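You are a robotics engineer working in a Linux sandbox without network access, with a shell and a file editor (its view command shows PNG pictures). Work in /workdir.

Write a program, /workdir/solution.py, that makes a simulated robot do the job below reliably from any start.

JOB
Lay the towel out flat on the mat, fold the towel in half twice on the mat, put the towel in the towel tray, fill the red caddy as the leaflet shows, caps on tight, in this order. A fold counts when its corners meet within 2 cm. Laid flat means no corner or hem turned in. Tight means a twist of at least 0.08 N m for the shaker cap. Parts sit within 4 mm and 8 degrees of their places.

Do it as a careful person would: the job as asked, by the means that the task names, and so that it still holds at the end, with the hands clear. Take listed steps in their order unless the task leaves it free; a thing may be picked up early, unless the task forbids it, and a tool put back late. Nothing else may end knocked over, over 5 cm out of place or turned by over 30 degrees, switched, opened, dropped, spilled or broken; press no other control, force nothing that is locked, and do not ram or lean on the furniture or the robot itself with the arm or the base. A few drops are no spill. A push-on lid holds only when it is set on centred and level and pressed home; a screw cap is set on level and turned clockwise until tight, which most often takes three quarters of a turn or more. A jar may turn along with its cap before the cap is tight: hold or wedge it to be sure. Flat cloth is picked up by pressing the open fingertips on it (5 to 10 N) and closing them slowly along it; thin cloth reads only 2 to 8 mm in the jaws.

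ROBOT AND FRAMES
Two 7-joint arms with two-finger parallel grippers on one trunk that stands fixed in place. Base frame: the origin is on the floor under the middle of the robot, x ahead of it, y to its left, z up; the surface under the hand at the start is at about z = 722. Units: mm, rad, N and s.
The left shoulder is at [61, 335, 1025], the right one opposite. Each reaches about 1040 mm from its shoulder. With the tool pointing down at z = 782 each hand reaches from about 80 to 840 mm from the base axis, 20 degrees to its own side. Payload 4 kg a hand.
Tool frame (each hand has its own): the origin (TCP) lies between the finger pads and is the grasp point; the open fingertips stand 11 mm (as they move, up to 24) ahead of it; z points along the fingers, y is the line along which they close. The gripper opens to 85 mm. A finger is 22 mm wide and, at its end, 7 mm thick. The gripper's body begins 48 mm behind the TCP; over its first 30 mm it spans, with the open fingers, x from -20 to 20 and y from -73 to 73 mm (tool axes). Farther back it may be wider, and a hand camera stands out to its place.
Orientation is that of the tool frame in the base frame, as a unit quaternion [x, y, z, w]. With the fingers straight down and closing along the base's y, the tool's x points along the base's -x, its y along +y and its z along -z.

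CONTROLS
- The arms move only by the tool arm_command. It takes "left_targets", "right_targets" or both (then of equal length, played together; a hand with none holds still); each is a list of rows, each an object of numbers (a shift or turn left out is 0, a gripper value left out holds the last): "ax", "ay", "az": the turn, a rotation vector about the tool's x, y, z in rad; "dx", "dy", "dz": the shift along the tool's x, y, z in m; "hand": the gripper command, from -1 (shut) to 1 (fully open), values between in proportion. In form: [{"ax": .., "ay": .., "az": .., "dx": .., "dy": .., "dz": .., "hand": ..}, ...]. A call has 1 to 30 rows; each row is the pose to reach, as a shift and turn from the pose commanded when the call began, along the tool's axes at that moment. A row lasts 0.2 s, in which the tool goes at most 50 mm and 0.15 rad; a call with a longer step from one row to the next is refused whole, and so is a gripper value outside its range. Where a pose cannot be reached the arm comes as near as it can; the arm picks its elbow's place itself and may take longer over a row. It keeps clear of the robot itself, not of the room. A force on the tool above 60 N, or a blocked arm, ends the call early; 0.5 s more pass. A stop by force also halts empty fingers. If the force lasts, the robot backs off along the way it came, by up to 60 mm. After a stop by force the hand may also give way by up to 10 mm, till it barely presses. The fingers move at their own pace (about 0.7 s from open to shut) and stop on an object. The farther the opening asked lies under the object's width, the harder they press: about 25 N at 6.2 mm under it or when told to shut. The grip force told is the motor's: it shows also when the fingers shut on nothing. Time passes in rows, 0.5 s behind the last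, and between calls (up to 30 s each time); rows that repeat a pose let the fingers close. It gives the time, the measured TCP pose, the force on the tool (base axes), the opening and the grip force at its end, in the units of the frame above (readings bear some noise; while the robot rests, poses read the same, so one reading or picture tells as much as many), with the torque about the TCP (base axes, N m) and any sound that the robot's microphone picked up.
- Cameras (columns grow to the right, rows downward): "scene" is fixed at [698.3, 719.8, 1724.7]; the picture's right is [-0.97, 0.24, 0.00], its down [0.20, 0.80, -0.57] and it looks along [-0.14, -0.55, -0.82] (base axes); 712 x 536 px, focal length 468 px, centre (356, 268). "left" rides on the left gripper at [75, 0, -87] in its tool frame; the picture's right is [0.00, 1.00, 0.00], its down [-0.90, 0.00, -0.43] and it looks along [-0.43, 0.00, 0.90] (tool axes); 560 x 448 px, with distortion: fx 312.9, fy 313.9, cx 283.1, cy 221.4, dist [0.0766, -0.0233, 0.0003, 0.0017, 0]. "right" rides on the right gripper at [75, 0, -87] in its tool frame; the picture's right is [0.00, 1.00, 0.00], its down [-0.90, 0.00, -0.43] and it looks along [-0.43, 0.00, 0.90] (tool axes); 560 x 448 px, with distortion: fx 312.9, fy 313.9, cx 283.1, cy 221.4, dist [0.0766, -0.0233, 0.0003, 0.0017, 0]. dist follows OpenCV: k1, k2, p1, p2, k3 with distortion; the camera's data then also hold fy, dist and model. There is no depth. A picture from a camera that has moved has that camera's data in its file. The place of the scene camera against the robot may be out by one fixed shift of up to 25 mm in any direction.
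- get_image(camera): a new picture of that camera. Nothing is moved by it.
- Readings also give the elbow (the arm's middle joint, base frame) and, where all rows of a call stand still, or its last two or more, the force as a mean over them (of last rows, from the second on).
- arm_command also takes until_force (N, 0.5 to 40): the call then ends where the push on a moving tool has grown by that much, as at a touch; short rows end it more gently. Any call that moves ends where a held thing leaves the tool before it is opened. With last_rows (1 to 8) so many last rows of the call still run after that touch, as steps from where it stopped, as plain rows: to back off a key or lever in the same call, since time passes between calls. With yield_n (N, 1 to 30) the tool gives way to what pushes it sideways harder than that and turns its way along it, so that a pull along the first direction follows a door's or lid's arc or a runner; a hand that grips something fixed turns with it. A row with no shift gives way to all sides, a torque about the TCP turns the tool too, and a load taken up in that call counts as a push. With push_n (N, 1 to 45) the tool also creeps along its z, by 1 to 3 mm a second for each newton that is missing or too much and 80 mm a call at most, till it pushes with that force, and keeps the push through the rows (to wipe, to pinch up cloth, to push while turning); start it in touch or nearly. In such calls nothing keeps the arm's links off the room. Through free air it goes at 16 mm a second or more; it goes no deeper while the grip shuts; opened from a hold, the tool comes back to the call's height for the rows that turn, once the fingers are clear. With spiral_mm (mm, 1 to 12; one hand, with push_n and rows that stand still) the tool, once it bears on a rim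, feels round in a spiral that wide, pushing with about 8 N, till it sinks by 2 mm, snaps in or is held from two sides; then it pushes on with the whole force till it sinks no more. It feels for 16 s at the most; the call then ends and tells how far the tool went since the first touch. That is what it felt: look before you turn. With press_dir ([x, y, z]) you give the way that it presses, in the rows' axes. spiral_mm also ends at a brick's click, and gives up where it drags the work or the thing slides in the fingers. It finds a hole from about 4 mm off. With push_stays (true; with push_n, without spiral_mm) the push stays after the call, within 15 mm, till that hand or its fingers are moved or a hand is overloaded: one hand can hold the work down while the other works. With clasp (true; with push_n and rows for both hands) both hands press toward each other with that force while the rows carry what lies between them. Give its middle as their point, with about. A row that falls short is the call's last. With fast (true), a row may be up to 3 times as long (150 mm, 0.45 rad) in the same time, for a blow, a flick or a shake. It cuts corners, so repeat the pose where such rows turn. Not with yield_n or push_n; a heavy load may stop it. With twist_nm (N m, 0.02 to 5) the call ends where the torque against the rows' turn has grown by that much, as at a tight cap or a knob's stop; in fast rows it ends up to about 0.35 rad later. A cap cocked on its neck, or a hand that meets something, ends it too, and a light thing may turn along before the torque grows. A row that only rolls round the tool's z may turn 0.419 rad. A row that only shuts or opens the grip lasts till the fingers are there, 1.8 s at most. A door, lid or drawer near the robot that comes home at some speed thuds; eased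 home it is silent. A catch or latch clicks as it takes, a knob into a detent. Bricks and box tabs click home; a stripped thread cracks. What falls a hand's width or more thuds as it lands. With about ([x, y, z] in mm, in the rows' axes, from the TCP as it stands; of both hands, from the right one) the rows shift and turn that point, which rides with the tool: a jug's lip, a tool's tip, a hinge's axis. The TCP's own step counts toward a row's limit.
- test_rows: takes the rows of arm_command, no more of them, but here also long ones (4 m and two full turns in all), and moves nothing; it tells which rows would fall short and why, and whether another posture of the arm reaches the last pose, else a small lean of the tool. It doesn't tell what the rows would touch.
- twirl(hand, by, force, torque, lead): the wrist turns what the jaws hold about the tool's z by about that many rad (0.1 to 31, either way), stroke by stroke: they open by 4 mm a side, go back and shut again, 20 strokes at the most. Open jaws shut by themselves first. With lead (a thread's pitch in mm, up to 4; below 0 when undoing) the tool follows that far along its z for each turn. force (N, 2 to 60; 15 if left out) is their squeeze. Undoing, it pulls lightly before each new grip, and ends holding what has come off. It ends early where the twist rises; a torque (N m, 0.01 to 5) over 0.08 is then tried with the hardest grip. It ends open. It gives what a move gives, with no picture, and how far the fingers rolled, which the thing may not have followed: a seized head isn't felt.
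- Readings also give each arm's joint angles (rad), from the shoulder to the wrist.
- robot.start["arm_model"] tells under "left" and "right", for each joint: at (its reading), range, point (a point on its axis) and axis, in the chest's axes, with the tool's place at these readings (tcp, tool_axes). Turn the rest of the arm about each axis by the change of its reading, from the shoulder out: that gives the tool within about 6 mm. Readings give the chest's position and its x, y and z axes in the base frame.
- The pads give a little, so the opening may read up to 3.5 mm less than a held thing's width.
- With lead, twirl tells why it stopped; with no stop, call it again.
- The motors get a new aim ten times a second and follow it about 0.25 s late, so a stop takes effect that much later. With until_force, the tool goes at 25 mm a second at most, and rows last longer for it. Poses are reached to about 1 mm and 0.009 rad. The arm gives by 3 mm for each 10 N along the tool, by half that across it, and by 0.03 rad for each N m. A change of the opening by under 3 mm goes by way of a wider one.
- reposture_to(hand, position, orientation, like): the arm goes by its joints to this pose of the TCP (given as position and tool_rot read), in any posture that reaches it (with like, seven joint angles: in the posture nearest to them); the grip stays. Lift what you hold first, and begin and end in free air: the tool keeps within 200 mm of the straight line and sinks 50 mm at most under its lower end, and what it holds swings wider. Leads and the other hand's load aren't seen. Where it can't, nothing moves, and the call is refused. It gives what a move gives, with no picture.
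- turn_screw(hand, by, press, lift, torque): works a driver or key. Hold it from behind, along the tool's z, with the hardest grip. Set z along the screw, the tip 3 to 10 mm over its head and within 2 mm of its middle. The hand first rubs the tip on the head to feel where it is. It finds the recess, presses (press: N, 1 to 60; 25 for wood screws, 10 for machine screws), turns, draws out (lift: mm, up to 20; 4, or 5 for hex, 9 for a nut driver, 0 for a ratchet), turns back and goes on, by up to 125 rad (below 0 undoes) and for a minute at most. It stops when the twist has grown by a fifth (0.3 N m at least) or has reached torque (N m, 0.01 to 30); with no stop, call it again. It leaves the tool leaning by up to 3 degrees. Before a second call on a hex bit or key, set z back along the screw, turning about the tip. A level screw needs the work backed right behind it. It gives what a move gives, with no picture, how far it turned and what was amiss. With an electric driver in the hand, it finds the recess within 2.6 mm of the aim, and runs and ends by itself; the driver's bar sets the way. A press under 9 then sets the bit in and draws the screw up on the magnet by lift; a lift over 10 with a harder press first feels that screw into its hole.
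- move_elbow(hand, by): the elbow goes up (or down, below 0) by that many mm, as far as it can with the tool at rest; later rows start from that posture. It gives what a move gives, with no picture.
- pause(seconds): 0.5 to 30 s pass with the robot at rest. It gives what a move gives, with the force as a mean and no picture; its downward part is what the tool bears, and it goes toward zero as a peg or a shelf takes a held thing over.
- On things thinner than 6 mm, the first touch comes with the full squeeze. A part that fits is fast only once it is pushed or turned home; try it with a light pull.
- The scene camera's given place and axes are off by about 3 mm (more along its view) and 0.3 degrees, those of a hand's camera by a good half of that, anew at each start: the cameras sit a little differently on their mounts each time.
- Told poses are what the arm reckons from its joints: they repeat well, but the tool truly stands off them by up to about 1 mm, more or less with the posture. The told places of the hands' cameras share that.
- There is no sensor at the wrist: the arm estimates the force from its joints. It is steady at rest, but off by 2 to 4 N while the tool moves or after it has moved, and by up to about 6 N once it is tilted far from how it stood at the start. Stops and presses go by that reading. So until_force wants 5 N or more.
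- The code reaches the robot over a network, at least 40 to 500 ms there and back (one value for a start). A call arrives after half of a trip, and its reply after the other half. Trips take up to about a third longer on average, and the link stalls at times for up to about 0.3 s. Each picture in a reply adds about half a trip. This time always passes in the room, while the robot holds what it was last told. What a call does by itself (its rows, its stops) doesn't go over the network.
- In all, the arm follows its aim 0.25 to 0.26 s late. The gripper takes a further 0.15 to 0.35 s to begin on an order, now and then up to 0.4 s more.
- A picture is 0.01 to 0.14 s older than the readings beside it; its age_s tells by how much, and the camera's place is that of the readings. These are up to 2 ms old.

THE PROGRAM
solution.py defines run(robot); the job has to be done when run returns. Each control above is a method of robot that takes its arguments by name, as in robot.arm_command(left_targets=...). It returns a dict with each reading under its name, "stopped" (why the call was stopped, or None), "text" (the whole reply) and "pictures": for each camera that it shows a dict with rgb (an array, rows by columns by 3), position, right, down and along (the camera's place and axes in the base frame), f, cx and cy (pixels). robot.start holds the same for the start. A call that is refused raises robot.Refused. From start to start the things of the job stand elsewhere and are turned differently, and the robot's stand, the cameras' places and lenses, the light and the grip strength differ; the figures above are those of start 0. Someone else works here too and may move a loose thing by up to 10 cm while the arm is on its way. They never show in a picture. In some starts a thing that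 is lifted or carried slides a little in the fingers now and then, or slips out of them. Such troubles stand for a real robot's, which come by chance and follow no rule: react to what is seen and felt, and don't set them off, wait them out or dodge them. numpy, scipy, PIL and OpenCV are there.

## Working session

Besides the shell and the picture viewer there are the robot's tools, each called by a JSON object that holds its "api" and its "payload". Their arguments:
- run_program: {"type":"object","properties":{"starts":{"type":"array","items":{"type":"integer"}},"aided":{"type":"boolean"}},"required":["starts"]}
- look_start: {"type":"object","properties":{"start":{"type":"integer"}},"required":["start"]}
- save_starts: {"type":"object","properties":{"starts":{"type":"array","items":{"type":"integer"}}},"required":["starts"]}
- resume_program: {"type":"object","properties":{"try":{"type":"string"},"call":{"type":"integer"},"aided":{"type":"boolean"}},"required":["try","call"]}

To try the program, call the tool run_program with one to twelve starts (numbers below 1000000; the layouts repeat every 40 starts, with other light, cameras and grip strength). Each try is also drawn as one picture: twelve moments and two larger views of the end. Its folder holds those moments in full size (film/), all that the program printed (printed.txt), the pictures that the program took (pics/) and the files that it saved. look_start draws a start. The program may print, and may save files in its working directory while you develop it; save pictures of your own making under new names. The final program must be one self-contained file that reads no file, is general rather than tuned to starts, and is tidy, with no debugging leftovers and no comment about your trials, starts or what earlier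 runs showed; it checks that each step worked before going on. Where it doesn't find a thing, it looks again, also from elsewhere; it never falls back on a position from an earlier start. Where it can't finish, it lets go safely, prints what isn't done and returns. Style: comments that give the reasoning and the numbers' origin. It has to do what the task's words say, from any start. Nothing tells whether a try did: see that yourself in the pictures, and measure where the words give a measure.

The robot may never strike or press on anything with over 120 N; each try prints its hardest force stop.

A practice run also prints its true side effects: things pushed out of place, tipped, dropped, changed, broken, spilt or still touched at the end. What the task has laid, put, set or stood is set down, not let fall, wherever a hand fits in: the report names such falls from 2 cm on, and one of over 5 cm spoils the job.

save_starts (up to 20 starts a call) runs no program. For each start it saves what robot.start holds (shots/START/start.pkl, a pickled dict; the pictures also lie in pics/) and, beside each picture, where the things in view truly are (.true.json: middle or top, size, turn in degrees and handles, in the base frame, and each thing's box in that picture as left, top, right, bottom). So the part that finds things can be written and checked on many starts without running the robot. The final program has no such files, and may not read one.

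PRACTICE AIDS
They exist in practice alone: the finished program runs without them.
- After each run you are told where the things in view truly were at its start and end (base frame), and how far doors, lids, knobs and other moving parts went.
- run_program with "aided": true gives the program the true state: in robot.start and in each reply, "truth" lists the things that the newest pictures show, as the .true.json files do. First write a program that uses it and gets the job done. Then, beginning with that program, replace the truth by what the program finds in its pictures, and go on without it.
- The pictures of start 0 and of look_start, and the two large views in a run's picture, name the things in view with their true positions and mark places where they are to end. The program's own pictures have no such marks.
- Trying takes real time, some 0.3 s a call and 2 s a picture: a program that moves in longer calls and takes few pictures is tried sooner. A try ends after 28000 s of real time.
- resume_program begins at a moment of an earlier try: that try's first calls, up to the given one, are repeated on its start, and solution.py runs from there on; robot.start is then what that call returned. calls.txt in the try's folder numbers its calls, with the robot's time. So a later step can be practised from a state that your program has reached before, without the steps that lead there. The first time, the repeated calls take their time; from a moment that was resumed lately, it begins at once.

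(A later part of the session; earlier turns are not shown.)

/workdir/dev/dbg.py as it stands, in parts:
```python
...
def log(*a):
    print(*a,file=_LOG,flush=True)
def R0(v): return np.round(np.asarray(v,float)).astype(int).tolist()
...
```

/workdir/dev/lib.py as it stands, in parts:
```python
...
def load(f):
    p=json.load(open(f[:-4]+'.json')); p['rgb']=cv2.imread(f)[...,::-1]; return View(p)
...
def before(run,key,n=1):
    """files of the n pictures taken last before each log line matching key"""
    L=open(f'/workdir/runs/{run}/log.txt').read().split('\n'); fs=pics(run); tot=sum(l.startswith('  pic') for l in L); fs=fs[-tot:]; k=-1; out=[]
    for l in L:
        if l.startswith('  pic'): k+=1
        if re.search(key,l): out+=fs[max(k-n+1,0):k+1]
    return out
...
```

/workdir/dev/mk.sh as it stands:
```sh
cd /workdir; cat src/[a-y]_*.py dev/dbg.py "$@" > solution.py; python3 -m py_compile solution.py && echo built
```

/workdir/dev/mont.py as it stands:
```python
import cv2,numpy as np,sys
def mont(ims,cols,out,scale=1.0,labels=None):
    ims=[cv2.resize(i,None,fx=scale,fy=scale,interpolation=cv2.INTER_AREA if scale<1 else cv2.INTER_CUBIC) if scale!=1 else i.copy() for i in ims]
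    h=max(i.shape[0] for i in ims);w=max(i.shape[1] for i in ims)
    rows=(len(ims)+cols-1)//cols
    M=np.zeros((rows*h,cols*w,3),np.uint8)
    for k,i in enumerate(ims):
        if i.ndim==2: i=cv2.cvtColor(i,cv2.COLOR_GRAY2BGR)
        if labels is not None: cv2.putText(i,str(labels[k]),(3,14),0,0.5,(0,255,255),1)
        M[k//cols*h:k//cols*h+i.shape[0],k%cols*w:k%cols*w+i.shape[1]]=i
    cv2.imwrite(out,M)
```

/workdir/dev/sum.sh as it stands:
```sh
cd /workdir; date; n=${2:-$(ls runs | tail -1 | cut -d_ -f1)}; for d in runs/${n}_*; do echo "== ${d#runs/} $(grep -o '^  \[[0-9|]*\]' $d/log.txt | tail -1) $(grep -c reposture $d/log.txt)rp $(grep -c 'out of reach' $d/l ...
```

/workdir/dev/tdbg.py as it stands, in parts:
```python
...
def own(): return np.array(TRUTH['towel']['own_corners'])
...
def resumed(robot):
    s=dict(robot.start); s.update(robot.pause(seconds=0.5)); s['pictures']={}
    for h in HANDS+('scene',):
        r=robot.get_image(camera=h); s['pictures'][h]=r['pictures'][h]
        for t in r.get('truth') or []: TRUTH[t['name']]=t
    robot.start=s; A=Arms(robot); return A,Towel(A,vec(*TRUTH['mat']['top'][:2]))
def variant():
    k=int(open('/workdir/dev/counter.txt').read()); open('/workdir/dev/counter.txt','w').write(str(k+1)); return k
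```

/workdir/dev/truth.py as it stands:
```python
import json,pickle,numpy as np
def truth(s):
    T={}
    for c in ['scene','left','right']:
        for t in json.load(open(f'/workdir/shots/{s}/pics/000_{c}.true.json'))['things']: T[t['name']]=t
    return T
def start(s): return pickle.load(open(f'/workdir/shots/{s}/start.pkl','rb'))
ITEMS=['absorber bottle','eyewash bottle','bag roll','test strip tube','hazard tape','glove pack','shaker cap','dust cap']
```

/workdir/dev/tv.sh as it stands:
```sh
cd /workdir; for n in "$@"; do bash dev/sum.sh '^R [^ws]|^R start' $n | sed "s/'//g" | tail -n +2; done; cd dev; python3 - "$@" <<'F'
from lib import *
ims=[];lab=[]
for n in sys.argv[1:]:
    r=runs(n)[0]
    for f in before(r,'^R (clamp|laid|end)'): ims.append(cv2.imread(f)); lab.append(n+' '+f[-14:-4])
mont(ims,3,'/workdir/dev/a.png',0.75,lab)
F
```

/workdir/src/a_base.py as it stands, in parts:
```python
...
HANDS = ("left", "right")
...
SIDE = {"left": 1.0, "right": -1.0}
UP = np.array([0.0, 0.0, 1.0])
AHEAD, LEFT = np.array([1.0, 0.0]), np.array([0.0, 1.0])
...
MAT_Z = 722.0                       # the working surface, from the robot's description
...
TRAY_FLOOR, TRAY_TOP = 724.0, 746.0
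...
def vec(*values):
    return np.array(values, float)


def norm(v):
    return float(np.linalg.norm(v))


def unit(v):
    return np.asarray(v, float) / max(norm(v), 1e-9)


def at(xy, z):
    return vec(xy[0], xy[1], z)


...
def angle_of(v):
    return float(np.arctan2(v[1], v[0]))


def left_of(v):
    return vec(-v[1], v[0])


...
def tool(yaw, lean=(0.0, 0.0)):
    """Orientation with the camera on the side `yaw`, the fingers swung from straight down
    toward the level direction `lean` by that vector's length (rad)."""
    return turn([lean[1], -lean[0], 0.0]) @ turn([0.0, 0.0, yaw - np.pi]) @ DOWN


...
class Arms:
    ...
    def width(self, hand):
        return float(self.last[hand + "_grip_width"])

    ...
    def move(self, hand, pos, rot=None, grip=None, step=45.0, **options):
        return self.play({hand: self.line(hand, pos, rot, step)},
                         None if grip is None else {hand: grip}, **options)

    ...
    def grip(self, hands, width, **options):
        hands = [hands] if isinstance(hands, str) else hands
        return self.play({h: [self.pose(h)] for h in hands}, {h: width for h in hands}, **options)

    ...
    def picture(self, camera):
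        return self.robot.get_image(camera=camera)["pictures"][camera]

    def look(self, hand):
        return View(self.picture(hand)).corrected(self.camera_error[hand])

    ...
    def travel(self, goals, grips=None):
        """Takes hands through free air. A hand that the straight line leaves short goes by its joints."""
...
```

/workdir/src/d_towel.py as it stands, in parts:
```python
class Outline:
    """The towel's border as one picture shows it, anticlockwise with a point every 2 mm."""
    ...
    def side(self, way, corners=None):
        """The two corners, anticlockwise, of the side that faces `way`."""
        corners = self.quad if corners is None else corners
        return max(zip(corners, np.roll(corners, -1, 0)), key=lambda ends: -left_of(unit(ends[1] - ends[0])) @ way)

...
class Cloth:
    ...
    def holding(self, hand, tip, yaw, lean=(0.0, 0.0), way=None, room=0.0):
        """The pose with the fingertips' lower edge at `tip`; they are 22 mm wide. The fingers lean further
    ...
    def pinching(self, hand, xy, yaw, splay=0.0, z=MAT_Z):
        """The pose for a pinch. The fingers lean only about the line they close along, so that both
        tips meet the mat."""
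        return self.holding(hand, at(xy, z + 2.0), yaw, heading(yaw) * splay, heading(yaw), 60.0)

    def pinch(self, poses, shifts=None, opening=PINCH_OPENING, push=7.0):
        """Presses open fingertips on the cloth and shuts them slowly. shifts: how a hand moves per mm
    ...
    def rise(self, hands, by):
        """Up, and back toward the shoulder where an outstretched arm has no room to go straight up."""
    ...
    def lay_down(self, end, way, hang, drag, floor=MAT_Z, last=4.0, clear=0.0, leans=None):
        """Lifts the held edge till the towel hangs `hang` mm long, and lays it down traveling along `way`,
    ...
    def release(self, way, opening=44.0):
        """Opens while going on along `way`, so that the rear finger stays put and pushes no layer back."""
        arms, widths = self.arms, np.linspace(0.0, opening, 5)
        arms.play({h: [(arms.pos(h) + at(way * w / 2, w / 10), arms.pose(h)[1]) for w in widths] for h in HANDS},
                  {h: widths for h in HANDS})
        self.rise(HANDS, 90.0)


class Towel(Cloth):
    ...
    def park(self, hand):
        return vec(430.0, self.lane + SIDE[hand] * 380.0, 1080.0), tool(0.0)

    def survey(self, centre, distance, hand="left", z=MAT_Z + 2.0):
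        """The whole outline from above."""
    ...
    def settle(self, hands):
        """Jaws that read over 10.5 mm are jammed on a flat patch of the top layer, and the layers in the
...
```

View /workdir/start0/pics/000_scene.png

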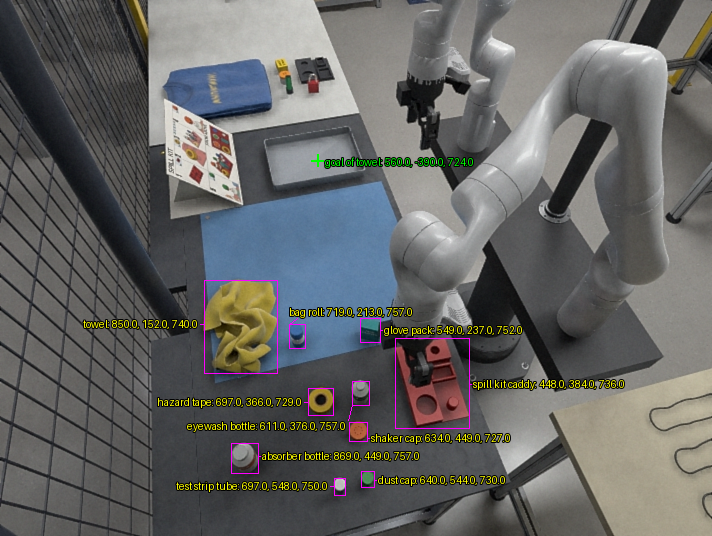

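```bash
cd /workdir && cat > dev/e24.py <<'E'
import json
def layers(tag,A,cam='scene'):
    A.picture(cam); C=own()[ORDER]; d=max(norm(a-b) for a in C for b in C)
    log('R',tag,round(d),str(R0(C-np.r_[C[:,:2].mean(0),C[:,2].min()])).replace(', ',','),'z',round(C[:,2].min()-722),[A.width(h) for h in HANDS])
ORDER=[]
def start(robot):
    A,T=resumed(robot); O=json.load(open('/workdir/dev/order.json'))
    ORDER[:]=O[min(O,key=lambda k:norm(np.array(eval(k))-own()[0]))]
    return A,T,Outline(A.look('left'))
def body(robot):
    A,T,folded=start(robot); k=variant(); tray=T.mat+vec(-90,-395)
    op,depth,drag=[(78,22,55),(84,28,35)][k%2]; log('R var',op,depth,drag); layers('start',A)
    way=-LEFT
    near,far=folded.side(way); along=unit(far-near); c={'left':near,'right':far}
    diag={h:unit(along*SIDE[h]+left_of(along)) for h in HANDS}
    T.pinch({h:T.pinching(h,c[h]+diag[h]*depth,angle_of(-diag[h])) for h in HANDS},None,op,8.0)
    T.settle(HANDS); layers('clamp',A,'left')
    sw=T.sweep; n=[0]
    def sweep(*a):
        sw(*a); n[0]+=1
        if n[0] in (2,4): layers('hang' if n[0]==2 else 'laid',A,'scene')
    T.sweep=sweep
    T.lay_down(tray+way*(75-depth*0.7),way,150.0-depth*0.7,drag,TRAY_FLOOR,4.0,20.0)
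    A.grip(HANDS,45.0); T.rise(HANDS,90.0); T.survey(tray,300.0,'right',TRAY_FLOOR+4.0); layers('end',A,'right')
E
echo -n 0 > dev/counter.txt; bash dev/mk.sh dev/tdbg.py dev/e24.py; cat dev/order.json
```

```text
built
{"[418, 66, 723]": [1, 2, 3, 0], "[413, 13, 724]": [1, 2, 3, 0], "[462, 69, 726]": [1, 2, 3, 0], "[406, -34, 726]": [1, 2, 3, 0], "[411, -31, 726]": [1, 2, 3, 0], "[407, -40, 725]": [1, 2, 3, 0]}
```

{"api": "resume_program", "payload": {"try": "036_start14", "call": 116, "aided": true}}

```text
start 14: the program ran to its end; ended at 257 s after 12 calls; force stops 0; side effects: sk cloth is still touched; picture: runs/045_start14/film.png
truly, at the start (base frame, mm): towel middle [747.0, 207.0, 740.0], its own corners [[707.0, 252.0, 723.0], [811.0, 253.0, 731.0], [778.0, 194.0, 752.0], [642.0, 101.0, 723.0]], 27% lying open; mat top [600.0, 105.0, 722.0], turned -90.0 degrees; tray top [510.0, -290.0, 724.0], turned -90.0 degrees; spill kit caddy middle [508.0, 307.0, 738.0], turned -141.0 degrees; absorber bottle middle [627.0, 465.0, 757.0], turned 61.0 degrees; eyewash bottle middle [379.0, 590.0, 757.0], turned -78.0 degrees; bag roll middle [663.0, 271.0, 757.0], turned 88.0 degrees; test strip tube middle [369.0, 405.0, 750.0], turned 119.0 degrees; hazard tape middle [855.0, 511.0, 729.0], turned 47.0 degrees; glove pack middle [807.0, 383.0, 751.0], turned 74.0 degrees; shaker cap middle [686.0, 383.0, 727.0], turned -13.0 degrees; dust cap middle [678.0, 568.0, 730.0], turned 23.0 degrees
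truly, at the end (base frame, mm): towel middle [508.0, -44.0, 788.0], its own corners [[412.0, -12.0, 730.0], [426.0, -17.0, 723.0], [429.0, -10.0, 723.0], [430.0, -8.0, 723.0]], 12% lying open; mat top [600.0, 105.0, 722.0], turned -90.0 degrees; spill kit caddy middle [508.0, 307.0, 738.0], turned -141.0 degrees; absorber bottle middle [627.0, 465.0, 757.0], turned 61.0 degrees; eyewash bottle middle [379.0, 590.0, 757.0], turned -78.0 degrees; bag roll middle [663.0, 271.0, 757.0], turned 88.0 degrees; test strip tube middle [369.0, 405.0, 750.0], turned 119.0 degrees; hazard tape middle [855.0, 511.0, 729.0], turned 47.0 degrees; glove pack middle [807.0, 383.0, 751.0], turned 74.0 degrees; shaker cap middle [686.0, 383.0, 727.0], turned -13.0 degrees; dust cap middle [678.0, 568.0, 730.0], turned 23.0 degrees; towel tray middle [510.0, -290.0, 735.0], turned -90.0 degrees; leaflet middle [816.0, -318.0, 804.0], turned -91.0 degrees
```

{"api": "resume_program", "payload": {"try": "036_start14", "call": 116, "aided": true}}

```text
start 14: the program ran to its end; ended at 261 s after 12 calls; force stops 0; side effects: sk cloth is still touched; picture: runs/046_start14/film.png
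truly, at the start (base frame, mm): towel middle [747.0, 207.0, 740.0], its own corners [[707.0, 252.0, 723.0], [811.0, 253.0, 731.0], [778.0, 194.0, 752.0], [642.0, 101.0, 723.0]], 27% lying open; mat top [600.0, 105.0, 722.0], turned -90.0 degrees; tray top [510.0, -290.0, 724.0], turned -90.0 degrees; spill kit caddy middle [508.0, 307.0, 738.0], turned -141.0 degrees; absorber bottle middle [627.0, 465.0, 757.0], turned 61.0 degrees; eyewash bottle middle [379.0, 590.0, 757.0], turned -78.0 degrees; bag roll middle [663.0, 271.0, 757.0], turned 88.0 degrees; test strip tube middle [369.0, 405.0, 750.0], turned 119.0 degrees; hazard tape middle [855.0, 511.0, 729.0], turned 47.0 degrees; glove pack middle [807.0, 383.0, 751.0], turned 74.0 degrees; shaker cap middle [686.0, 383.0, 727.0], turned -13.0 degrees; dust cap middle [678.0, 568.0, 730.0], turned 23.0 degrees
truly, at the end (base frame, mm): towel middle [503.0, -36.0, 787.0], its own corners [[402.0, -40.0, 740.0], [425.0, -42.0, 729.0], [422.0, -41.0, 727.0], [419.0, -35.0, 728.0]], 12% lying open; mat top [600.0, 105.0, 722.0], turned -90.0 degrees; tray top [510.0, -290.0, 724.0], turned -90.0 degrees; spill kit caddy middle [508.0, 307.0, 738.0], turned -141.0 degrees; absorber bottle middle [627.0, 465.0, 757.0], turned 61.0 degrees; eyewash bottle middle [379.0, 590.0, 757.0], turned -78.0 degrees; bag roll middle [663.0, 271.0, 757.0], turned 88.0 degrees; test strip tube middle [369.0, 405.0, 750.0], turned 119.0 degrees; hazard tape middle [855.0, 511.0, 729.0], turned 47.0 degrees; glove pack middle [807.0, 383.0, 751.0], turned 74.0 degrees; shaker cap middle [686.0, 383.0, 727.0], turned -13.0 degrees; dust cap middle [678.0, 568.0, 730.0], turned 23.0 degrees; towel tray middle [510.0, -290.0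, 735.0], turned -90.0 degrees; leaflet middle [816.0, -318.0, 804.0], turned -91.0 degrees
```

```bash
cd /workdir && bash dev/tv.sh 045 046; grep -E "^R w" runs/04[56]*/log.txt
```

```text
== 045_start14   [256|33] 0rp 1oor
R var 78 22 55
R start 15 [[-1,-8,0],[5,-2,0],[2,4,0],[-5,6,0]] z 1 [84.8,84.8]
R clamp 21 [[2,-12,0],[6,0,0],[2,6,0],[-10,6,0]] z 1 [4.0,1.6]
R EXC 0)|    ~~~~~~~~~~^^^^^^^^^^^^^^^^^^^^^^^^^^^^^^^^^^^^^^^^^^^^^^^^^^^|  File "solution.py",line 1697,in sweep|    sw(*a); n[0]+=1|    ~~^^^^|  
== 046_start14   [261|46] 0rp 1oor
R var 84 28 35
R start 15 [[-1,-8,0],[5,-2,0],[2,4,0],[-5,6,0]] z 1 [84.8,84.8]
R clamp 19 [[3,-9,0],[6,0,0],[2,6,2],[-12,2,0]] z 1 [7.2,2.0]
R EXC 0)|    ~~~~~~~~~~^^^^^^^^^^^^^^^^^^^^^^^^^^^^^^^^^^^^^^^^^^^^^^^^^^^|  File "solution.py",line 1697,in sweep|    sw(*a); n[0]+=1|    ~~^^^^|  
runs/045_start14/log.txt:R w [4.0, 1.6] 
runs/046_start14/log.txt:R w [7.2, 2.0] 
```

View /workdir/dev/a.png

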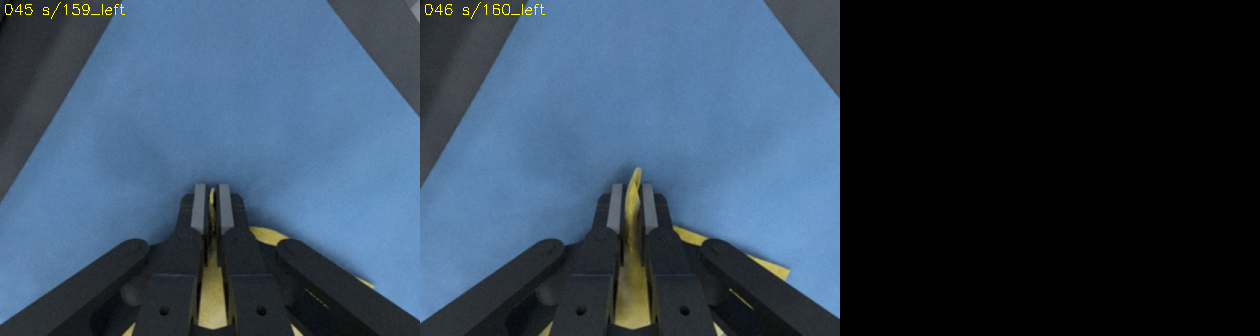

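```bash
cd /workdir && cut -c1-260 runs/046_start14/log.txt | tail -14; ls runs/046_start14 runs/046_start14/film; cd dev; python3 - <<'F'
from lib import *
fs=sorted(glob.glob('/workdir/runs/046_start14/film/*'))
ims=[cv2.imread(f) for f in [before('046_start14','^R var',3)[-1]]+fs[-2:]]
mont(ims,3,'/workdir/dev/a.png',0.9,['a','b','c'])
F
```

```text
  pic 1 left T [[418,66,723],[422,52,723],[428,59,723],[425,65,723]] 0.26 756.0
R var 84 28 35
  pic 2 scene T [[418,66,723],[422,52,723],[428,59,723],[425,65,723]] 0.26 756.0
R start 15 [[-1,-8,0],[5,-2,0],[2,4,0],[-5,6,0]] z 1 [84.8, 84.8]
  [244|7] n10 l [431,-65,803]>[432,-64,802] w84.8 F[0,-1,3] r [591,-76,803]>[592,-75,804] w84.8 F[2,-1,-2]  
  [247|9] n10 l [431,-65,758]>[432,-65,759] w84.8 F[0,-1,0] r [591,-76,758]>[591,-77,758] w84.8 F[1,0,-1] {'until_force': 14.0} 
  [249|10] n3 l [431,-65,748]>[432,-65,748] w84.8 F[-1,0,-1] r [591,-76,748]>[590,-75,748] w84.8 F[2,-1,-1]  
  [259|38] n10 l [431,-65,748]>[431,-66,746] w7.2 F[-2,0,8] r [591,-76,748]>[591,-76,746] w2.0 F[1,-3,9] {'push_n': 8.0} 
R w [7.2, 2.0] 
  pic 3 left T [[405,44,723],[420,33,723],[423,42,723],[419,48,725]] 0.21 772.0
R clamp 19 [[3,-9,0],[6,0,0],[2,6,2],[-12,2,0]] z 1 [7.2, 2.0]
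> lay_down [510.0, -345.4] [-0.0, -1.0] 130.4 35 724.0 4.0 20.0
  [261|46] n7 l [431,-65,933]>[431,-65,829] w6.8 F[0,0,1] r [591,-76,933]>[590,-76,848] w2.0 F[2,-1,0]  ['left hand out of reach, : row 4 (row 4: the arm would meet the other arm; short by 20.0 mm and 0.0 rad)']
R EXC 0)|    ~~~~~~~~~~^^^^^^^^^^^^^^^^^^^^^^^^^^^^^^^^^^^^^^^^^^^^^^^^^^^|  File "solution.py", line 1697, in sweep|    sw(*a); n[0]+=1|    ~~^^^^|  File "solution.py", line 677, in sweep|    raise Setback("the arms stopped short with the towel")|<run_path>.S
runs/046_start14:
calls.txt
film
film.png
log.txt
pics
printed.txt
solution.py

runs/046_start14/film:
00_239s.png
01_239s.png
02_241s.png
03_241s.png
04_241s.png
05_241s.png
06_241s.png
07_259s.png
08_259s.png
09_259s.png
10_261s.png
11_261s.png
```

View /workdir/dev/a.png

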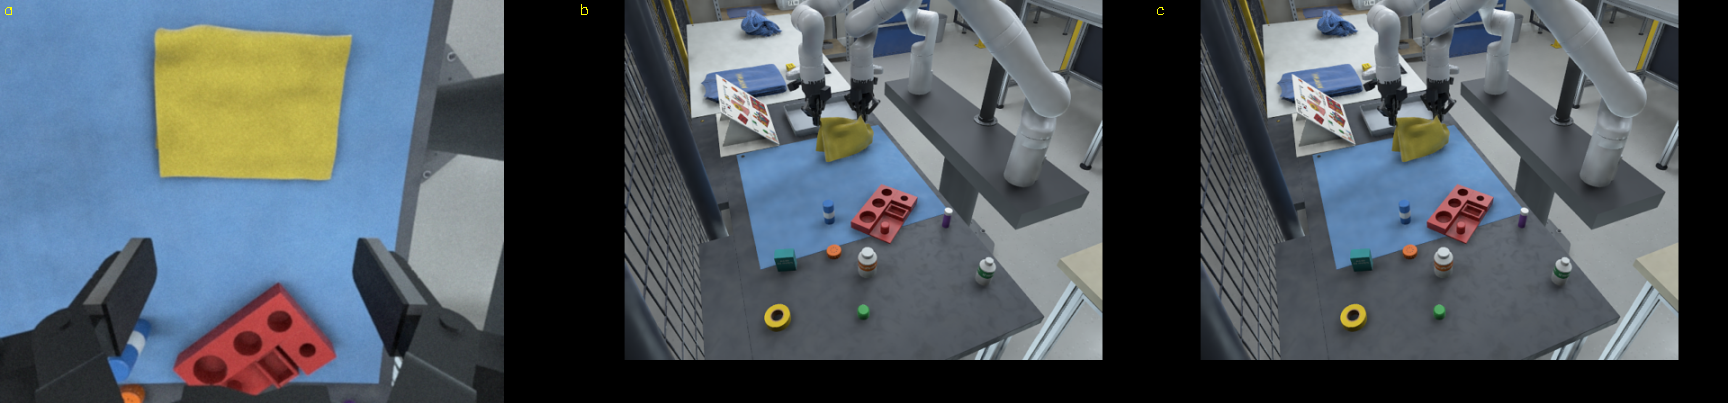

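```bash
cd /workdir && cat > dev/e25.py <<'E'
def body(robot):
    A,T=resumed(robot); folded=Outline(A.look('left'))
    near,far=folded.side(-LEFT)
    A.travel({'left':T.park('left')})
    for p,way in ((near,AHEAD),(far,unit(vec(-1,0.25)))):
        rot=tool(angle_of(way),way*0.75)
        rot=tool(angle_of(-way),way*0.9) if way[0]>0 else tool(angle_of(-way),way*0.3)
        pos=at(p-way*75+LEFT*20,775.0)
        A.travel({'right':(pos+UP*120,rot)}); A.move('right',pos+UP*(30 if way[0]>0 else 0),rot); A.picture('right'); log('R end'); A.move('right',pos+UP*150,rot)
E
bash dev/mk.sh dev/tdbg.py dev/e25.py
```

```text
built
```

{"api": "resume_program", "payload": {"try": "036_start14", "call": 116, "aided": true}}

```text
start 14: the program ran to its end; ended at 261 s after 13 calls; force stops 0; side effects: none; picture: runs/047_start14/film.png
truly, at the start (base frame, mm): towel middle [747.0, 207.0, 740.0], its own corners [[707.0, 252.0, 723.0], [811.0, 253.0, 731.0], [778.0, 194.0, 752.0], [642.0, 101.0, 723.0]], 27% lying open; mat top [600.0, 105.0, 722.0], turned -90.0 degrees; tray top [510.0, -290.0, 724.0], turned -90.0 degrees; spill kit caddy middle [508.0, 307.0, 738.0], turned -141.0 degrees; absorber bottle middle [627.0, 465.0, 757.0], turned 61.0 degrees; eyewash bottle middle [379.0, 590.0, 757.0], turned -78.0 degrees; bag roll middle [663.0, 271.0, 757.0], turned 88.0 degrees; test strip tube middle [369.0, 405.0, 750.0], turned 119.0 degrees; hazard tape middle [855.0, 511.0, 729.0], turned 47.0 degrees; glove pack middle [807.0, 383.0, 751.0], turned 74.0 degrees; shaker cap middle [686.0, 383.0, 727.0], turned -13.0 degrees; dust cap middle [678.0, 568.0, 730.0], turned 23.0 degrees
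truly, at the end (base frame, mm): towel middle [512.0, -13.0, 728.0], its own corners [[418.0, 66.0, 723.0], [422.0, 52.0, 723.0], [428.0, 59.0, 723.0], [425.0, 65.0, 723.0]], 26% lying open; mat top [600.0, 105.0, 722.0], turned -90.0 degrees; tray top [510.0, -290.0, 724.0], turned -90.0 degrees; spill kit caddy middle [508.0, 307.0, 738.0], turned -141.0 degrees; absorber bottle middle [627.0, 465.0, 757.0], turned 61.0 degrees; eyewash bottle middle [379.0, 590.0, 757.0], turned -78.0 degrees; bag roll middle [663.0, 271.0, 757.0], turned 88.0 degrees; test strip tube middle [369.0, 405.0, 750.0], turned 119.0 degrees; hazard tape middle [855.0, 511.0, 729.0], turned 47.0 degrees; glove pack middle [807.0, 383.0, 751.0], turned 74.0 degrees; shaker cap middle [686.0, 383.0, 727.0], turned -13.0 degrees; dust cap middle [678.0, 568.0, 730.0], turned 23.0 degrees; leaflet middle [816.0, -318.0, 804.0], turned -91.0 degrees; towel tray middle [510.0, -290.0, 735.0], turned -90.0 degrees
```

```bash
cd /workdir && bash dev/tv.sh 047; grep -h "top_z\|^  pic.*T \[" runs/036_*/log.txt | awk '{print $NF, $(NF-1)}' | awk '$2>0.22 && $2<0.3' | tr '\n' ';'
```

```text
== 047_start14   [261|21] 1rp 2oor
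R end
R EXC else 0),rot); A.picture(right); log(R end); A.move(right,pos+UP*150,rot)|    ~~~~~~~~^^^^^^^^^^^^^^^^^^^^^^^^^^^^|  File "solution.py",li
786.0 0.24;786.0 0.24;786.0 0.24;782.0 0.29;782.0 0.29;782.0 0.29;782.0 0.29;782.0 0.29;782.0 0.29;782.0 0.29;782.0 0.29;782.0 0.29;779.0 0.27;779.0 0.27;779.0 0.27;779.0 0.27;779.0 0.27;779.0 0.27;779.0 0.27;779.0 0.27;779.0 0.27;779.0 0.27;756.0 0.26;758.0 0.26;866.0 0.28;753.0 0.24;757.0 0.25;780.0 0.29;780.0 0.29;780.0 0.29;780.0 0.29;780.0 0.29;780.0 0.29;780.0 0.29;780.0 0.29;780.0 0.29;780.0 0.29;751.0 0.26;769.0 0.23;756.0 0.25;782.0 0.27;782.0 0.27;782.0 0.27;782.0 0.27;782.0 0.27;782.0 0.27;782.0 0.27;782.0 0.27;782.0 0.27;782.0 0.27;852.0 0.29;739.0 0.27;749.0 0.25;737.0 0.26;769.0 0.23;757.0 0.24;781.0 0.24;781.0 0.24;781.0 0.24;781.0 0.24;781.0 0.24;781.0 0.24;781.0 0.24;781.0 0.24;781.0 0.24;781.0 0.24;785.0 0.27;785.0 0.27;785.0 0.27;785.0 0.27;785.0 0.27;785.0 0.27;785.0 0.27;785.0 0.27;785.0 0.27;785.0 0.27;780.0 0.26;780.0 0.26;749.0 0.27;755.0 0.25;785.0 0.29;785.0 0.29;785.0 0.29;785.0 0.29;785.0 0.29;785.0 0.29;785.0 0.29;785.0 0.29;785.0 0.29;785.0 0.29;
```

View /workdir/dev/a.png

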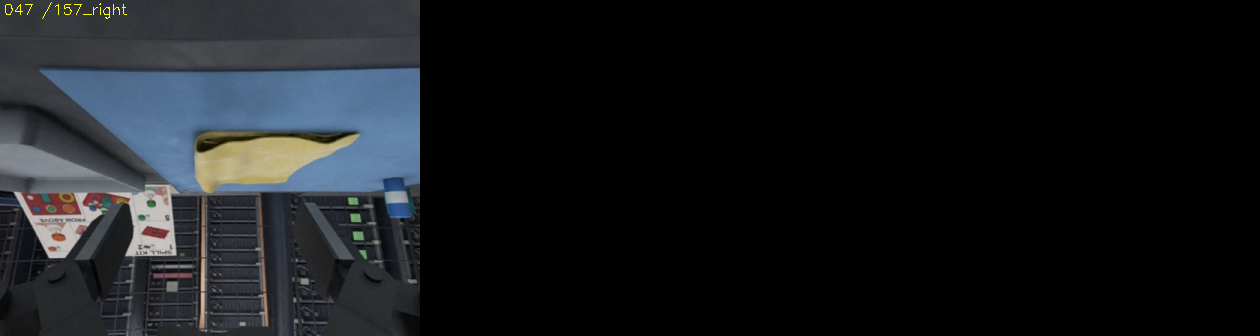

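```bash
cd /workdir/dev; python3 - <<'F'
from lib import *
f=before('047_start14','^R end')[0]
im=cv2.imread(f)[::-1,::-1]
cv2.imwrite('/workdir/dev/a.png',cv2.resize(im[170:300,60:330],None,fx=4,fy=4,interpolation=cv2.INTER_CUBIC))
F
```

```text
(no output)
```

View /workdir/dev/a.png

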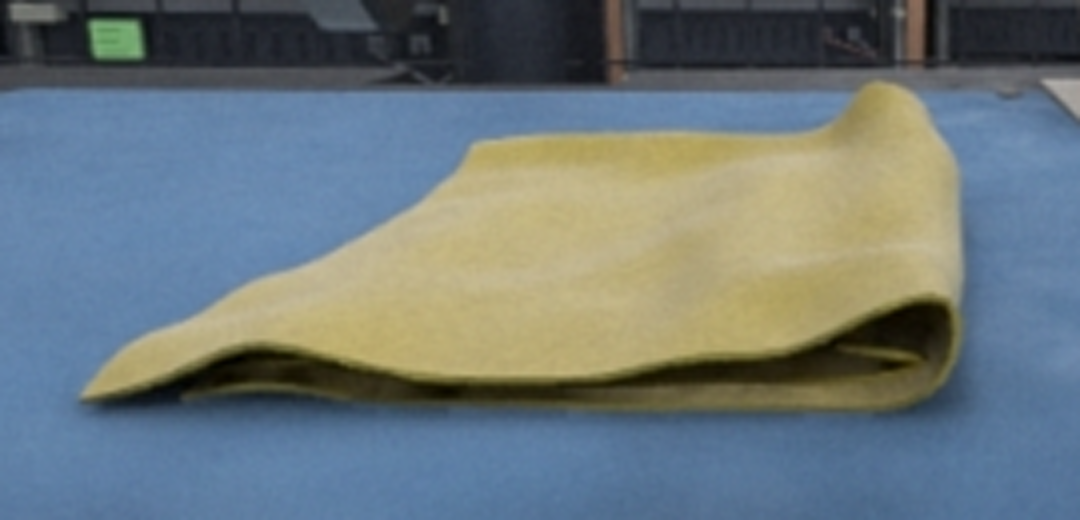

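```bash
cd /workdir && cat > dev/e24.py <<'E'
import json
def layers(tag,A,cam='scene'):
    A.picture(cam); C=own()[ORDER]; d=max(norm(a-b) for a in C for b in C)
    log('R',tag,round(d),str(R0(C-np.r_[C[:,:2].mean(0),C[:,2].min()])).replace(', ',','),'z',round(C[:,2].min()-722),[A.width(h) for h in HANDS])
ORDER=[]
def start(robot):
    A,T=resumed(robot); O=json.load(open('/workdir/dev/order.json'))
    ORDER[:]=O[min(O,key=lambda k:norm(np.array(eval(k))-own()[0]))]
    return A,T,Outline(A.look('left'))
VAR=[('edge',44,30,0.1,16,0.08,55),('edge',40,22,0.0,16,0.08,55),('corner',84,28,0,0,0,55)]
def body(robot):
    A,T,folded=start(robot); k=variant(); tray=T.mat+vec(-90,-395)
    kind,op,depth,tilt,inset,splay,drag=VAR[k%len(VAR)]; log('R var',*VAR[k%len(VAR)]); layers('start',A)
    way=-LEFT
    near,far=folded.side(way); along=unit(far-near); c={'left':near,'right':far}; ins=left_of(along)
    if kind=='corner':
        diag={h:unit(along*SIDE[h]+ins) for h in HANDS}
        T.pinch({h:T.pinching(h,c[h]+diag[h]*depth,angle_of(-diag[h])) for h in HANDS},None,op,8.0); depth*=0.7
    else:
        T.pinch({h:T.holding(h,at(c[h]+along*SIDE[h]*inset+ins*(depth-op/2),MAT_Z+2+op/2*tilt),angle_of(-along*SIDE[h]),along*SIDE[h]*splay+ins*tilt,along,60.0) for h in HANDS},{h:ins for h in HANDS},op,8.0)
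    T.settle(HANDS); layers('clamp',A,'left')
    sw=T.sweep; n=[0]
    def sweep(*a):
        sw(*a); n[0]+=1
        if n[0] in (2,4): layers('hang' if n[0]==2 else 'laid',A,'scene')
    T.sweep=sweep
    T.lay_down(tray+way*(75-depth),way,150.0-depth,drag,TRAY_FLOOR,4.0,20.0,{h:AHEAD*SIDE[h]*0.3 for h in HANDS})
    if kind=='corner': A.grip(HANDS,45.0); T.rise(HANDS,90.0)
    else: T.release(way)
    T.survey(tray,300.0,'right',TRAY_FLOOR+4.0); layers('end',A,'right')
E
echo -n 0 > dev/counter.txt; bash dev/mk.sh dev/tdbg.py dev/e24.py
```

```text
built
```

{"api": "resume_program", "payload": {"try": "036_start14", "call": 116}}

```text
start 14: the program ran to its end; ended at 241 s after 4 calls; force stops 0; side effects: none; picture: runs/048_start14/film.png
truly, at the start (base frame, mm): towel middle [747.0, 207.0, 740.0], its own corners [[707.0, 252.0, 723.0], [811.0, 253.0, 731.0], [778.0, 194.0, 752.0], [642.0, 101.0, 723.0]], 27% lying open; mat top [600.0, 105.0, 722.0], turned -90.0 degrees; tray top [510.0, -290.0, 724.0], turned -90.0 degrees; spill kit caddy middle [508.0, 307.0, 738.0], turned -141.0 degrees; absorber bottle middle [627.0, 465.0, 757.0], turned 61.0 degrees; eyewash bottle middle [379.0, 590.0, 757.0], turned -78.0 degrees; bag roll middle [663.0, 271.0, 757.0], turned 88.0 degrees; test strip tube middle [369.0, 405.0, 750.0], turned 119.0 degrees; hazard tape middle [855.0, 511.0, 729.0], turned 47.0 degrees; glove pack middle [807.0, 383.0, 751.0], turned 74.0 degrees; shaker cap middle [686.0, 383.0, 727.0], turned -13.0 degrees; dust cap middle [678.0, 568.0, 730.0], turned 23.0 degrees
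truly, at the end (base frame, mm): towel middle [512.0, -13.0, 728.0], its own corners [[418.0, 66.0, 723.0], [422.0, 52.0, 723.0], [428.0, 59.0, 723.0], [425.0, 65.0, 723.0]], 26% lying open; mat top [600.0, 105.0, 722.0], turned -90.0 degrees; tray top [510.0, -290.0, 724.0], turned -90.0 degrees; spill kit caddy middle [508.0, 307.0, 738.0], turned -141.0 degrees; absorber bottle middle [627.0, 465.0, 757.0], turned 61.0 degrees; eyewash bottle middle [379.0, 590.0, 757.0], turned -78.0 degrees; bag roll middle [663.0, 271.0, 757.0], turned 88.0 degrees; test strip tube middle [369.0, 405.0, 750.0], turned 119.0 degrees; hazard tape middle [855.0, 511.0, 729.0], turned 47.0 degrees; glove pack middle [807.0, 383.0, 751.0], turned 74.0 degrees; shaker cap middle [686.0, 383.0, 727.0], turned -13.0 degrees; dust cap middle [678.0, 568.0, 730.0], turned 23.0 degrees; towel tray middle [510.0, -290.0, 735.0], turned -90.0 degrees; lockout padlock middle [440.0, -643.0, 755.0], turned -8.0 degrees
```

{"api": "resume_program", "payload": {"try": "036_start14", "call": 116, "aided": true}}

```text
start 14: the program ran to its end; ended at 257 s after 13 calls; force stops 0; side effects: sk cloth is still touched; picture: runs/049_start14/film.png
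truly, at the start (base frame, mm): towel middle [747.0, 207.0, 740.0], its own corners [[707.0, 252.0, 723.0], [811.0, 253.0, 731.0], [778.0, 194.0, 752.0], [642.0, 101.0, 723.0]], 27% lying open; mat top [600.0, 105.0, 722.0], turned -90.0 degrees; tray top [510.0, -290.0, 724.0], turned -90.0 degrees; spill kit caddy middle [508.0, 307.0, 738.0], turned -141.0 degrees; absorber bottle middle [627.0, 465.0, 757.0], turned 61.0 degrees; eyewash bottle middle [379.0, 590.0, 757.0], turned -78.0 degrees; bag roll middle [663.0, 271.0, 757.0], turned 88.0 degrees; test strip tube middle [369.0, 405.0, 750.0], turned 119.0 degrees; hazard tape middle [855.0, 511.0, 729.0], turned 47.0 degrees; glove pack middle [807.0, 383.0, 751.0], turned 74.0 degrees; shaker cap middle [686.0, 383.0, 727.0], turned -13.0 degrees; dust cap middle [678.0, 568.0, 730.0], turned 23.0 degrees
truly, at the end (base frame, mm): towel middle [507.0, -98.0, 860.0], its own corners [[408.0, -77.0, 796.0], [419.0, -82.0, 793.0], [415.0, -81.0, 796.0], [419.0, -76.0, 794.0]], 8% lying open; mat top [600.0, 105.0, 722.0], turned -90.0 degrees; tray top [510.0, -290.0, 724.0], turned -90.0 degrees; spill kit caddy middle [508.0, 307.0, 738.0], turned -141.0 degrees; absorber bottle middle [627.0, 465.0, 757.0], turned 61.0 degrees; eyewash bottle middle [379.0, 590.0, 757.0], turned -78.0 degrees; bag roll middle [663.0, 271.0, 757.0], turned 88.0 degrees; test strip tube middle [369.0, 405.0, 750.0], turned 119.0 degrees; hazard tape middle [855.0, 511.0, 729.0], turned 47.0 degrees; glove pack middle [807.0, 383.0, 751.0], turned 74.0 degrees; shaker cap middle [686.0, 383.0, 727.0], turned -13.0 degrees; dust cap middle [678.0, 568.0, 730.0], turned 23.0 degrees; towel tray middle [510.0, -290.0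, 735.0], turned -90.0 degrees; leaflet middle [816.0, -318.0, 804.0], turned -91.0 degrees
```

{"api": "resume_program", "payload": {"try": "036_start14", "call": 116, "aided": true}}

```text
start 14: the program ran to its end; ended at 254 s after 12 calls; force stops 0; side effects: sk cloth is still touched; picture: runs/050_start14/film.png
truly, at the start (base frame, mm): towel middle [747.0, 207.0, 740.0], its own corners [[707.0, 252.0, 723.0], [811.0, 253.0, 731.0], [778.0, 194.0, 752.0], [642.0, 101.0, 723.0]], 27% lying open; mat top [600.0, 105.0, 722.0], turned -90.0 degrees; tray top [510.0, -290.0, 724.0], turned -90.0 degrees; spill kit caddy middle [508.0, 307.0, 738.0], turned -141.0 degrees; absorber bottle middle [627.0, 465.0, 757.0], turned 61.0 degrees; eyewash bottle middle [379.0, 590.0, 757.0], turned -78.0 degrees; bag roll middle [663.0, 271.0, 757.0], turned 88.0 degrees; test strip tube middle [369.0, 405.0, 750.0], turned 119.0 degrees; hazard tape middle [855.0, 511.0, 729.0], turned 47.0 degrees; glove pack middle [807.0, 383.0, 751.0], turned 74.0 degrees; shaker cap middle [686.0, 383.0, 727.0], turned -13.0 degrees; dust cap middle [678.0, 568.0, 730.0], turned 23.0 degrees
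truly, at the end (base frame, mm): towel middle [505.0, -20.0, 730.0], its own corners [[403.0, 47.0, 723.0], [413.0, 41.0, 723.0], [418.0, 49.0, 724.0], [415.0, 54.0, 725.0]], 24% lying open; mat top [600.0, 105.0, 722.0], turned -90.0 degrees; tray top [510.0, -290.0, 724.0], turned -90.0 degrees; spill kit caddy middle [508.0, 307.0, 738.0], turned -141.0 degrees; absorber bottle middle [627.0, 465.0, 757.0], turned 61.0 degrees; eyewash bottle middle [379.0, 590.0, 757.0], turned -78.0 degrees; bag roll middle [663.0, 271.0, 757.0], turned 88.0 degrees; test strip tube middle [369.0, 405.0, 750.0], turned 119.0 degrees; hazard tape middle [855.0, 511.0, 729.0], turned 47.0 degrees; glove pack middle [807.0, 383.0, 751.0], turned 74.0 degrees; shaker cap middle [686.0, 383.0, 727.0], turned -13.0 degrees; dust cap middle [678.0, 568.0, 730.0], turned 23.0 degrees; towel tray middle [510.0, -290.0, 735.0], turned -90.0 degrees; leaflet middle [816.0, -318.0, 804.0], turned -91.0 degrees
```

{"api": "resume_program", "payload": {"try": "036_start14", "call": 116, "aided": true}}

```text
start 14: the program ran to its end; ended at 257 s after 12 calls; force stops 0; side effects: sk cloth is still touched; picture: runs/051_start14/film.png
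truly, at the start (base frame, mm): towel middle [747.0, 207.0, 740.0], its own corners [[707.0, 252.0, 723.0], [811.0, 253.0, 731.0], [778.0, 194.0, 752.0], [642.0, 101.0, 723.0]], 27% lying open; mat top [600.0, 105.0, 722.0], turned -90.0 degrees; tray top [510.0, -290.0, 724.0], turned -90.0 degrees; spill kit caddy middle [508.0, 307.0, 738.0], turned -141.0 degrees; absorber bottle middle [627.0, 465.0, 757.0], turned 61.0 degrees; eyewash bottle middle [379.0, 590.0, 757.0], turned -78.0 degrees; bag roll middle [663.0, 271.0, 757.0], turned 88.0 degrees; test strip tube middle [369.0, 405.0, 750.0], turned 119.0 degrees; hazard tape middle [855.0, 511.0, 729.0], turned 47.0 degrees; glove pack middle [807.0, 383.0, 751.0], turned 74.0 degrees; shaker cap middle [686.0, 383.0, 727.0], turned -13.0 degrees; dust cap middle [678.0, 568.0, 730.0], turned 23.0 degrees
truly, at the end (base frame, mm): towel middle [503.0, -36.0, 843.0], its own corners [[403.0, -41.0, 786.0], [450.0, -43.0, 780.0], [450.0, -37.0, 785.0], [450.0, -50.0, 782.0]], 10% lying open; mat top [600.0, 105.0, 722.0], turned -90.0 degrees; spill kit caddy middle [508.0, 307.0, 738.0], turned -141.0 degrees; absorber bottle middle [627.0, 465.0, 757.0], turned 61.0 degrees; eyewash bottle middle [379.0, 590.0, 757.0], turned -78.0 degrees; bag roll middle [663.0, 271.0, 757.0], turned 88.0 degrees; test strip tube middle [369.0, 405.0, 750.0], turned 119.0 degrees; hazard tape middle [855.0, 511.0, 729.0], turned 47.0 degrees; glove pack middle [807.0, 383.0, 751.0], turned 74.0 degrees; shaker cap middle [686.0, 383.0, 727.0], turned -13.0 degrees; dust cap middle [678.0, 568.0, 730.0], turned 23.0 degrees; towel tray middle [510.0, -290.0, 735.0], turned -90.0 degrees; leaflet middle [816.0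, -318.0, 804.0], turned -91.0 degrees
```

```bash
cd /workdir && bash dev/tv.sh 049 050 051; grep -h "out of reach" runs/0{49,50,51}*/log.txt | cut -c1-260
```

```text
== 049_start14   [257|49] 0rp 1oor
R var edge 44 30 0.1 16 0.08 55
R start 15 [[-1,-8,0],[5,-2,0],[2,4,0],[-5,6,0]] z 1 [84.8,84.8]
R clamp 13 [[0,-8,0],[5,0,0],[2,6,1],[-7,2,0]] z 1 [4.8,3.6]
R EXC ^^^^^^^^^^^^^^^^^^^^^^^^^^^^^^^^^^^^^^^^^^^^^^^^^^^^^^^^^^^^^^^^^^^^|  File "solution.py",line 1701,in sweep|    sw(*a); n[0]+=1|    ~~^^^^|  
== 050_start14   [254|33] 0rp 0oor
R var edge 40 22 0.0 16 0.08 55
R start 15 [[-1,-8,0],[5,-2,0],[2,4,0],[-5,6,0]] z 1 [84.8,84.8]
R clamp 15 [[0,-8,0],[6,-1,0],[2,5,1],[-8,3,0]] z 1 [2.4,1.6]
R EXC 0)|    ~~~~~~~~~~^^^^^^^^^^^^^^^^^^^^^^^^^^^^^^^^^^^^^^^^^^^^^^^^^^^|  File "solution.py",line 1701,in sweep|    sw(*a); n[0]+=1|    ~~^^^^|  
== 051_start14   [257|48] 0rp 1oor
R var corner 84 28 0 0 0 55
R start 15 [[-1,-8,0],[5,-2,0],[2,4,0],[-5,6,0]] z 1 [84.8,84.8]
R clamp 18 [[3,-8,0],[6,-2,1],[2,7,1],[-11,3,0]] z 1 [4.4,2.0]
R EXC 0)|    ~~~~~~~~~~^^^^^^^^^^^^^^^^^^^^^^^^^^^^^^^^^^^^^^^^^^^^^^^^^^^|  File "solution.py",line 1701,in sweep|    sw(*a); n[0]+=1|    ~~^^^^|  
  [257|49] n4 l [419,-160,925]>[421,-102,934] w4.4 F[2,0,0] r [601,-160,925]>[602,-112,935] w3.6 F[0,-1,-1]  ['left hand out of reach, : row 2 (row 2: the arm would meet the other arm; short by 6.0 mm and 0.0 rad)']
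  [257|48] n7 l [425,-66,935]>[428,-64,880] w4.4 F[4,-1,1] r [598,-76,934]>[596,-75,901] w2.0 F[-1,0,-4]  ['left hand out of reach, : row 6 (row 6: the arm would meet the other arm; short by 26.0 mm and 0.035 rad)']
```

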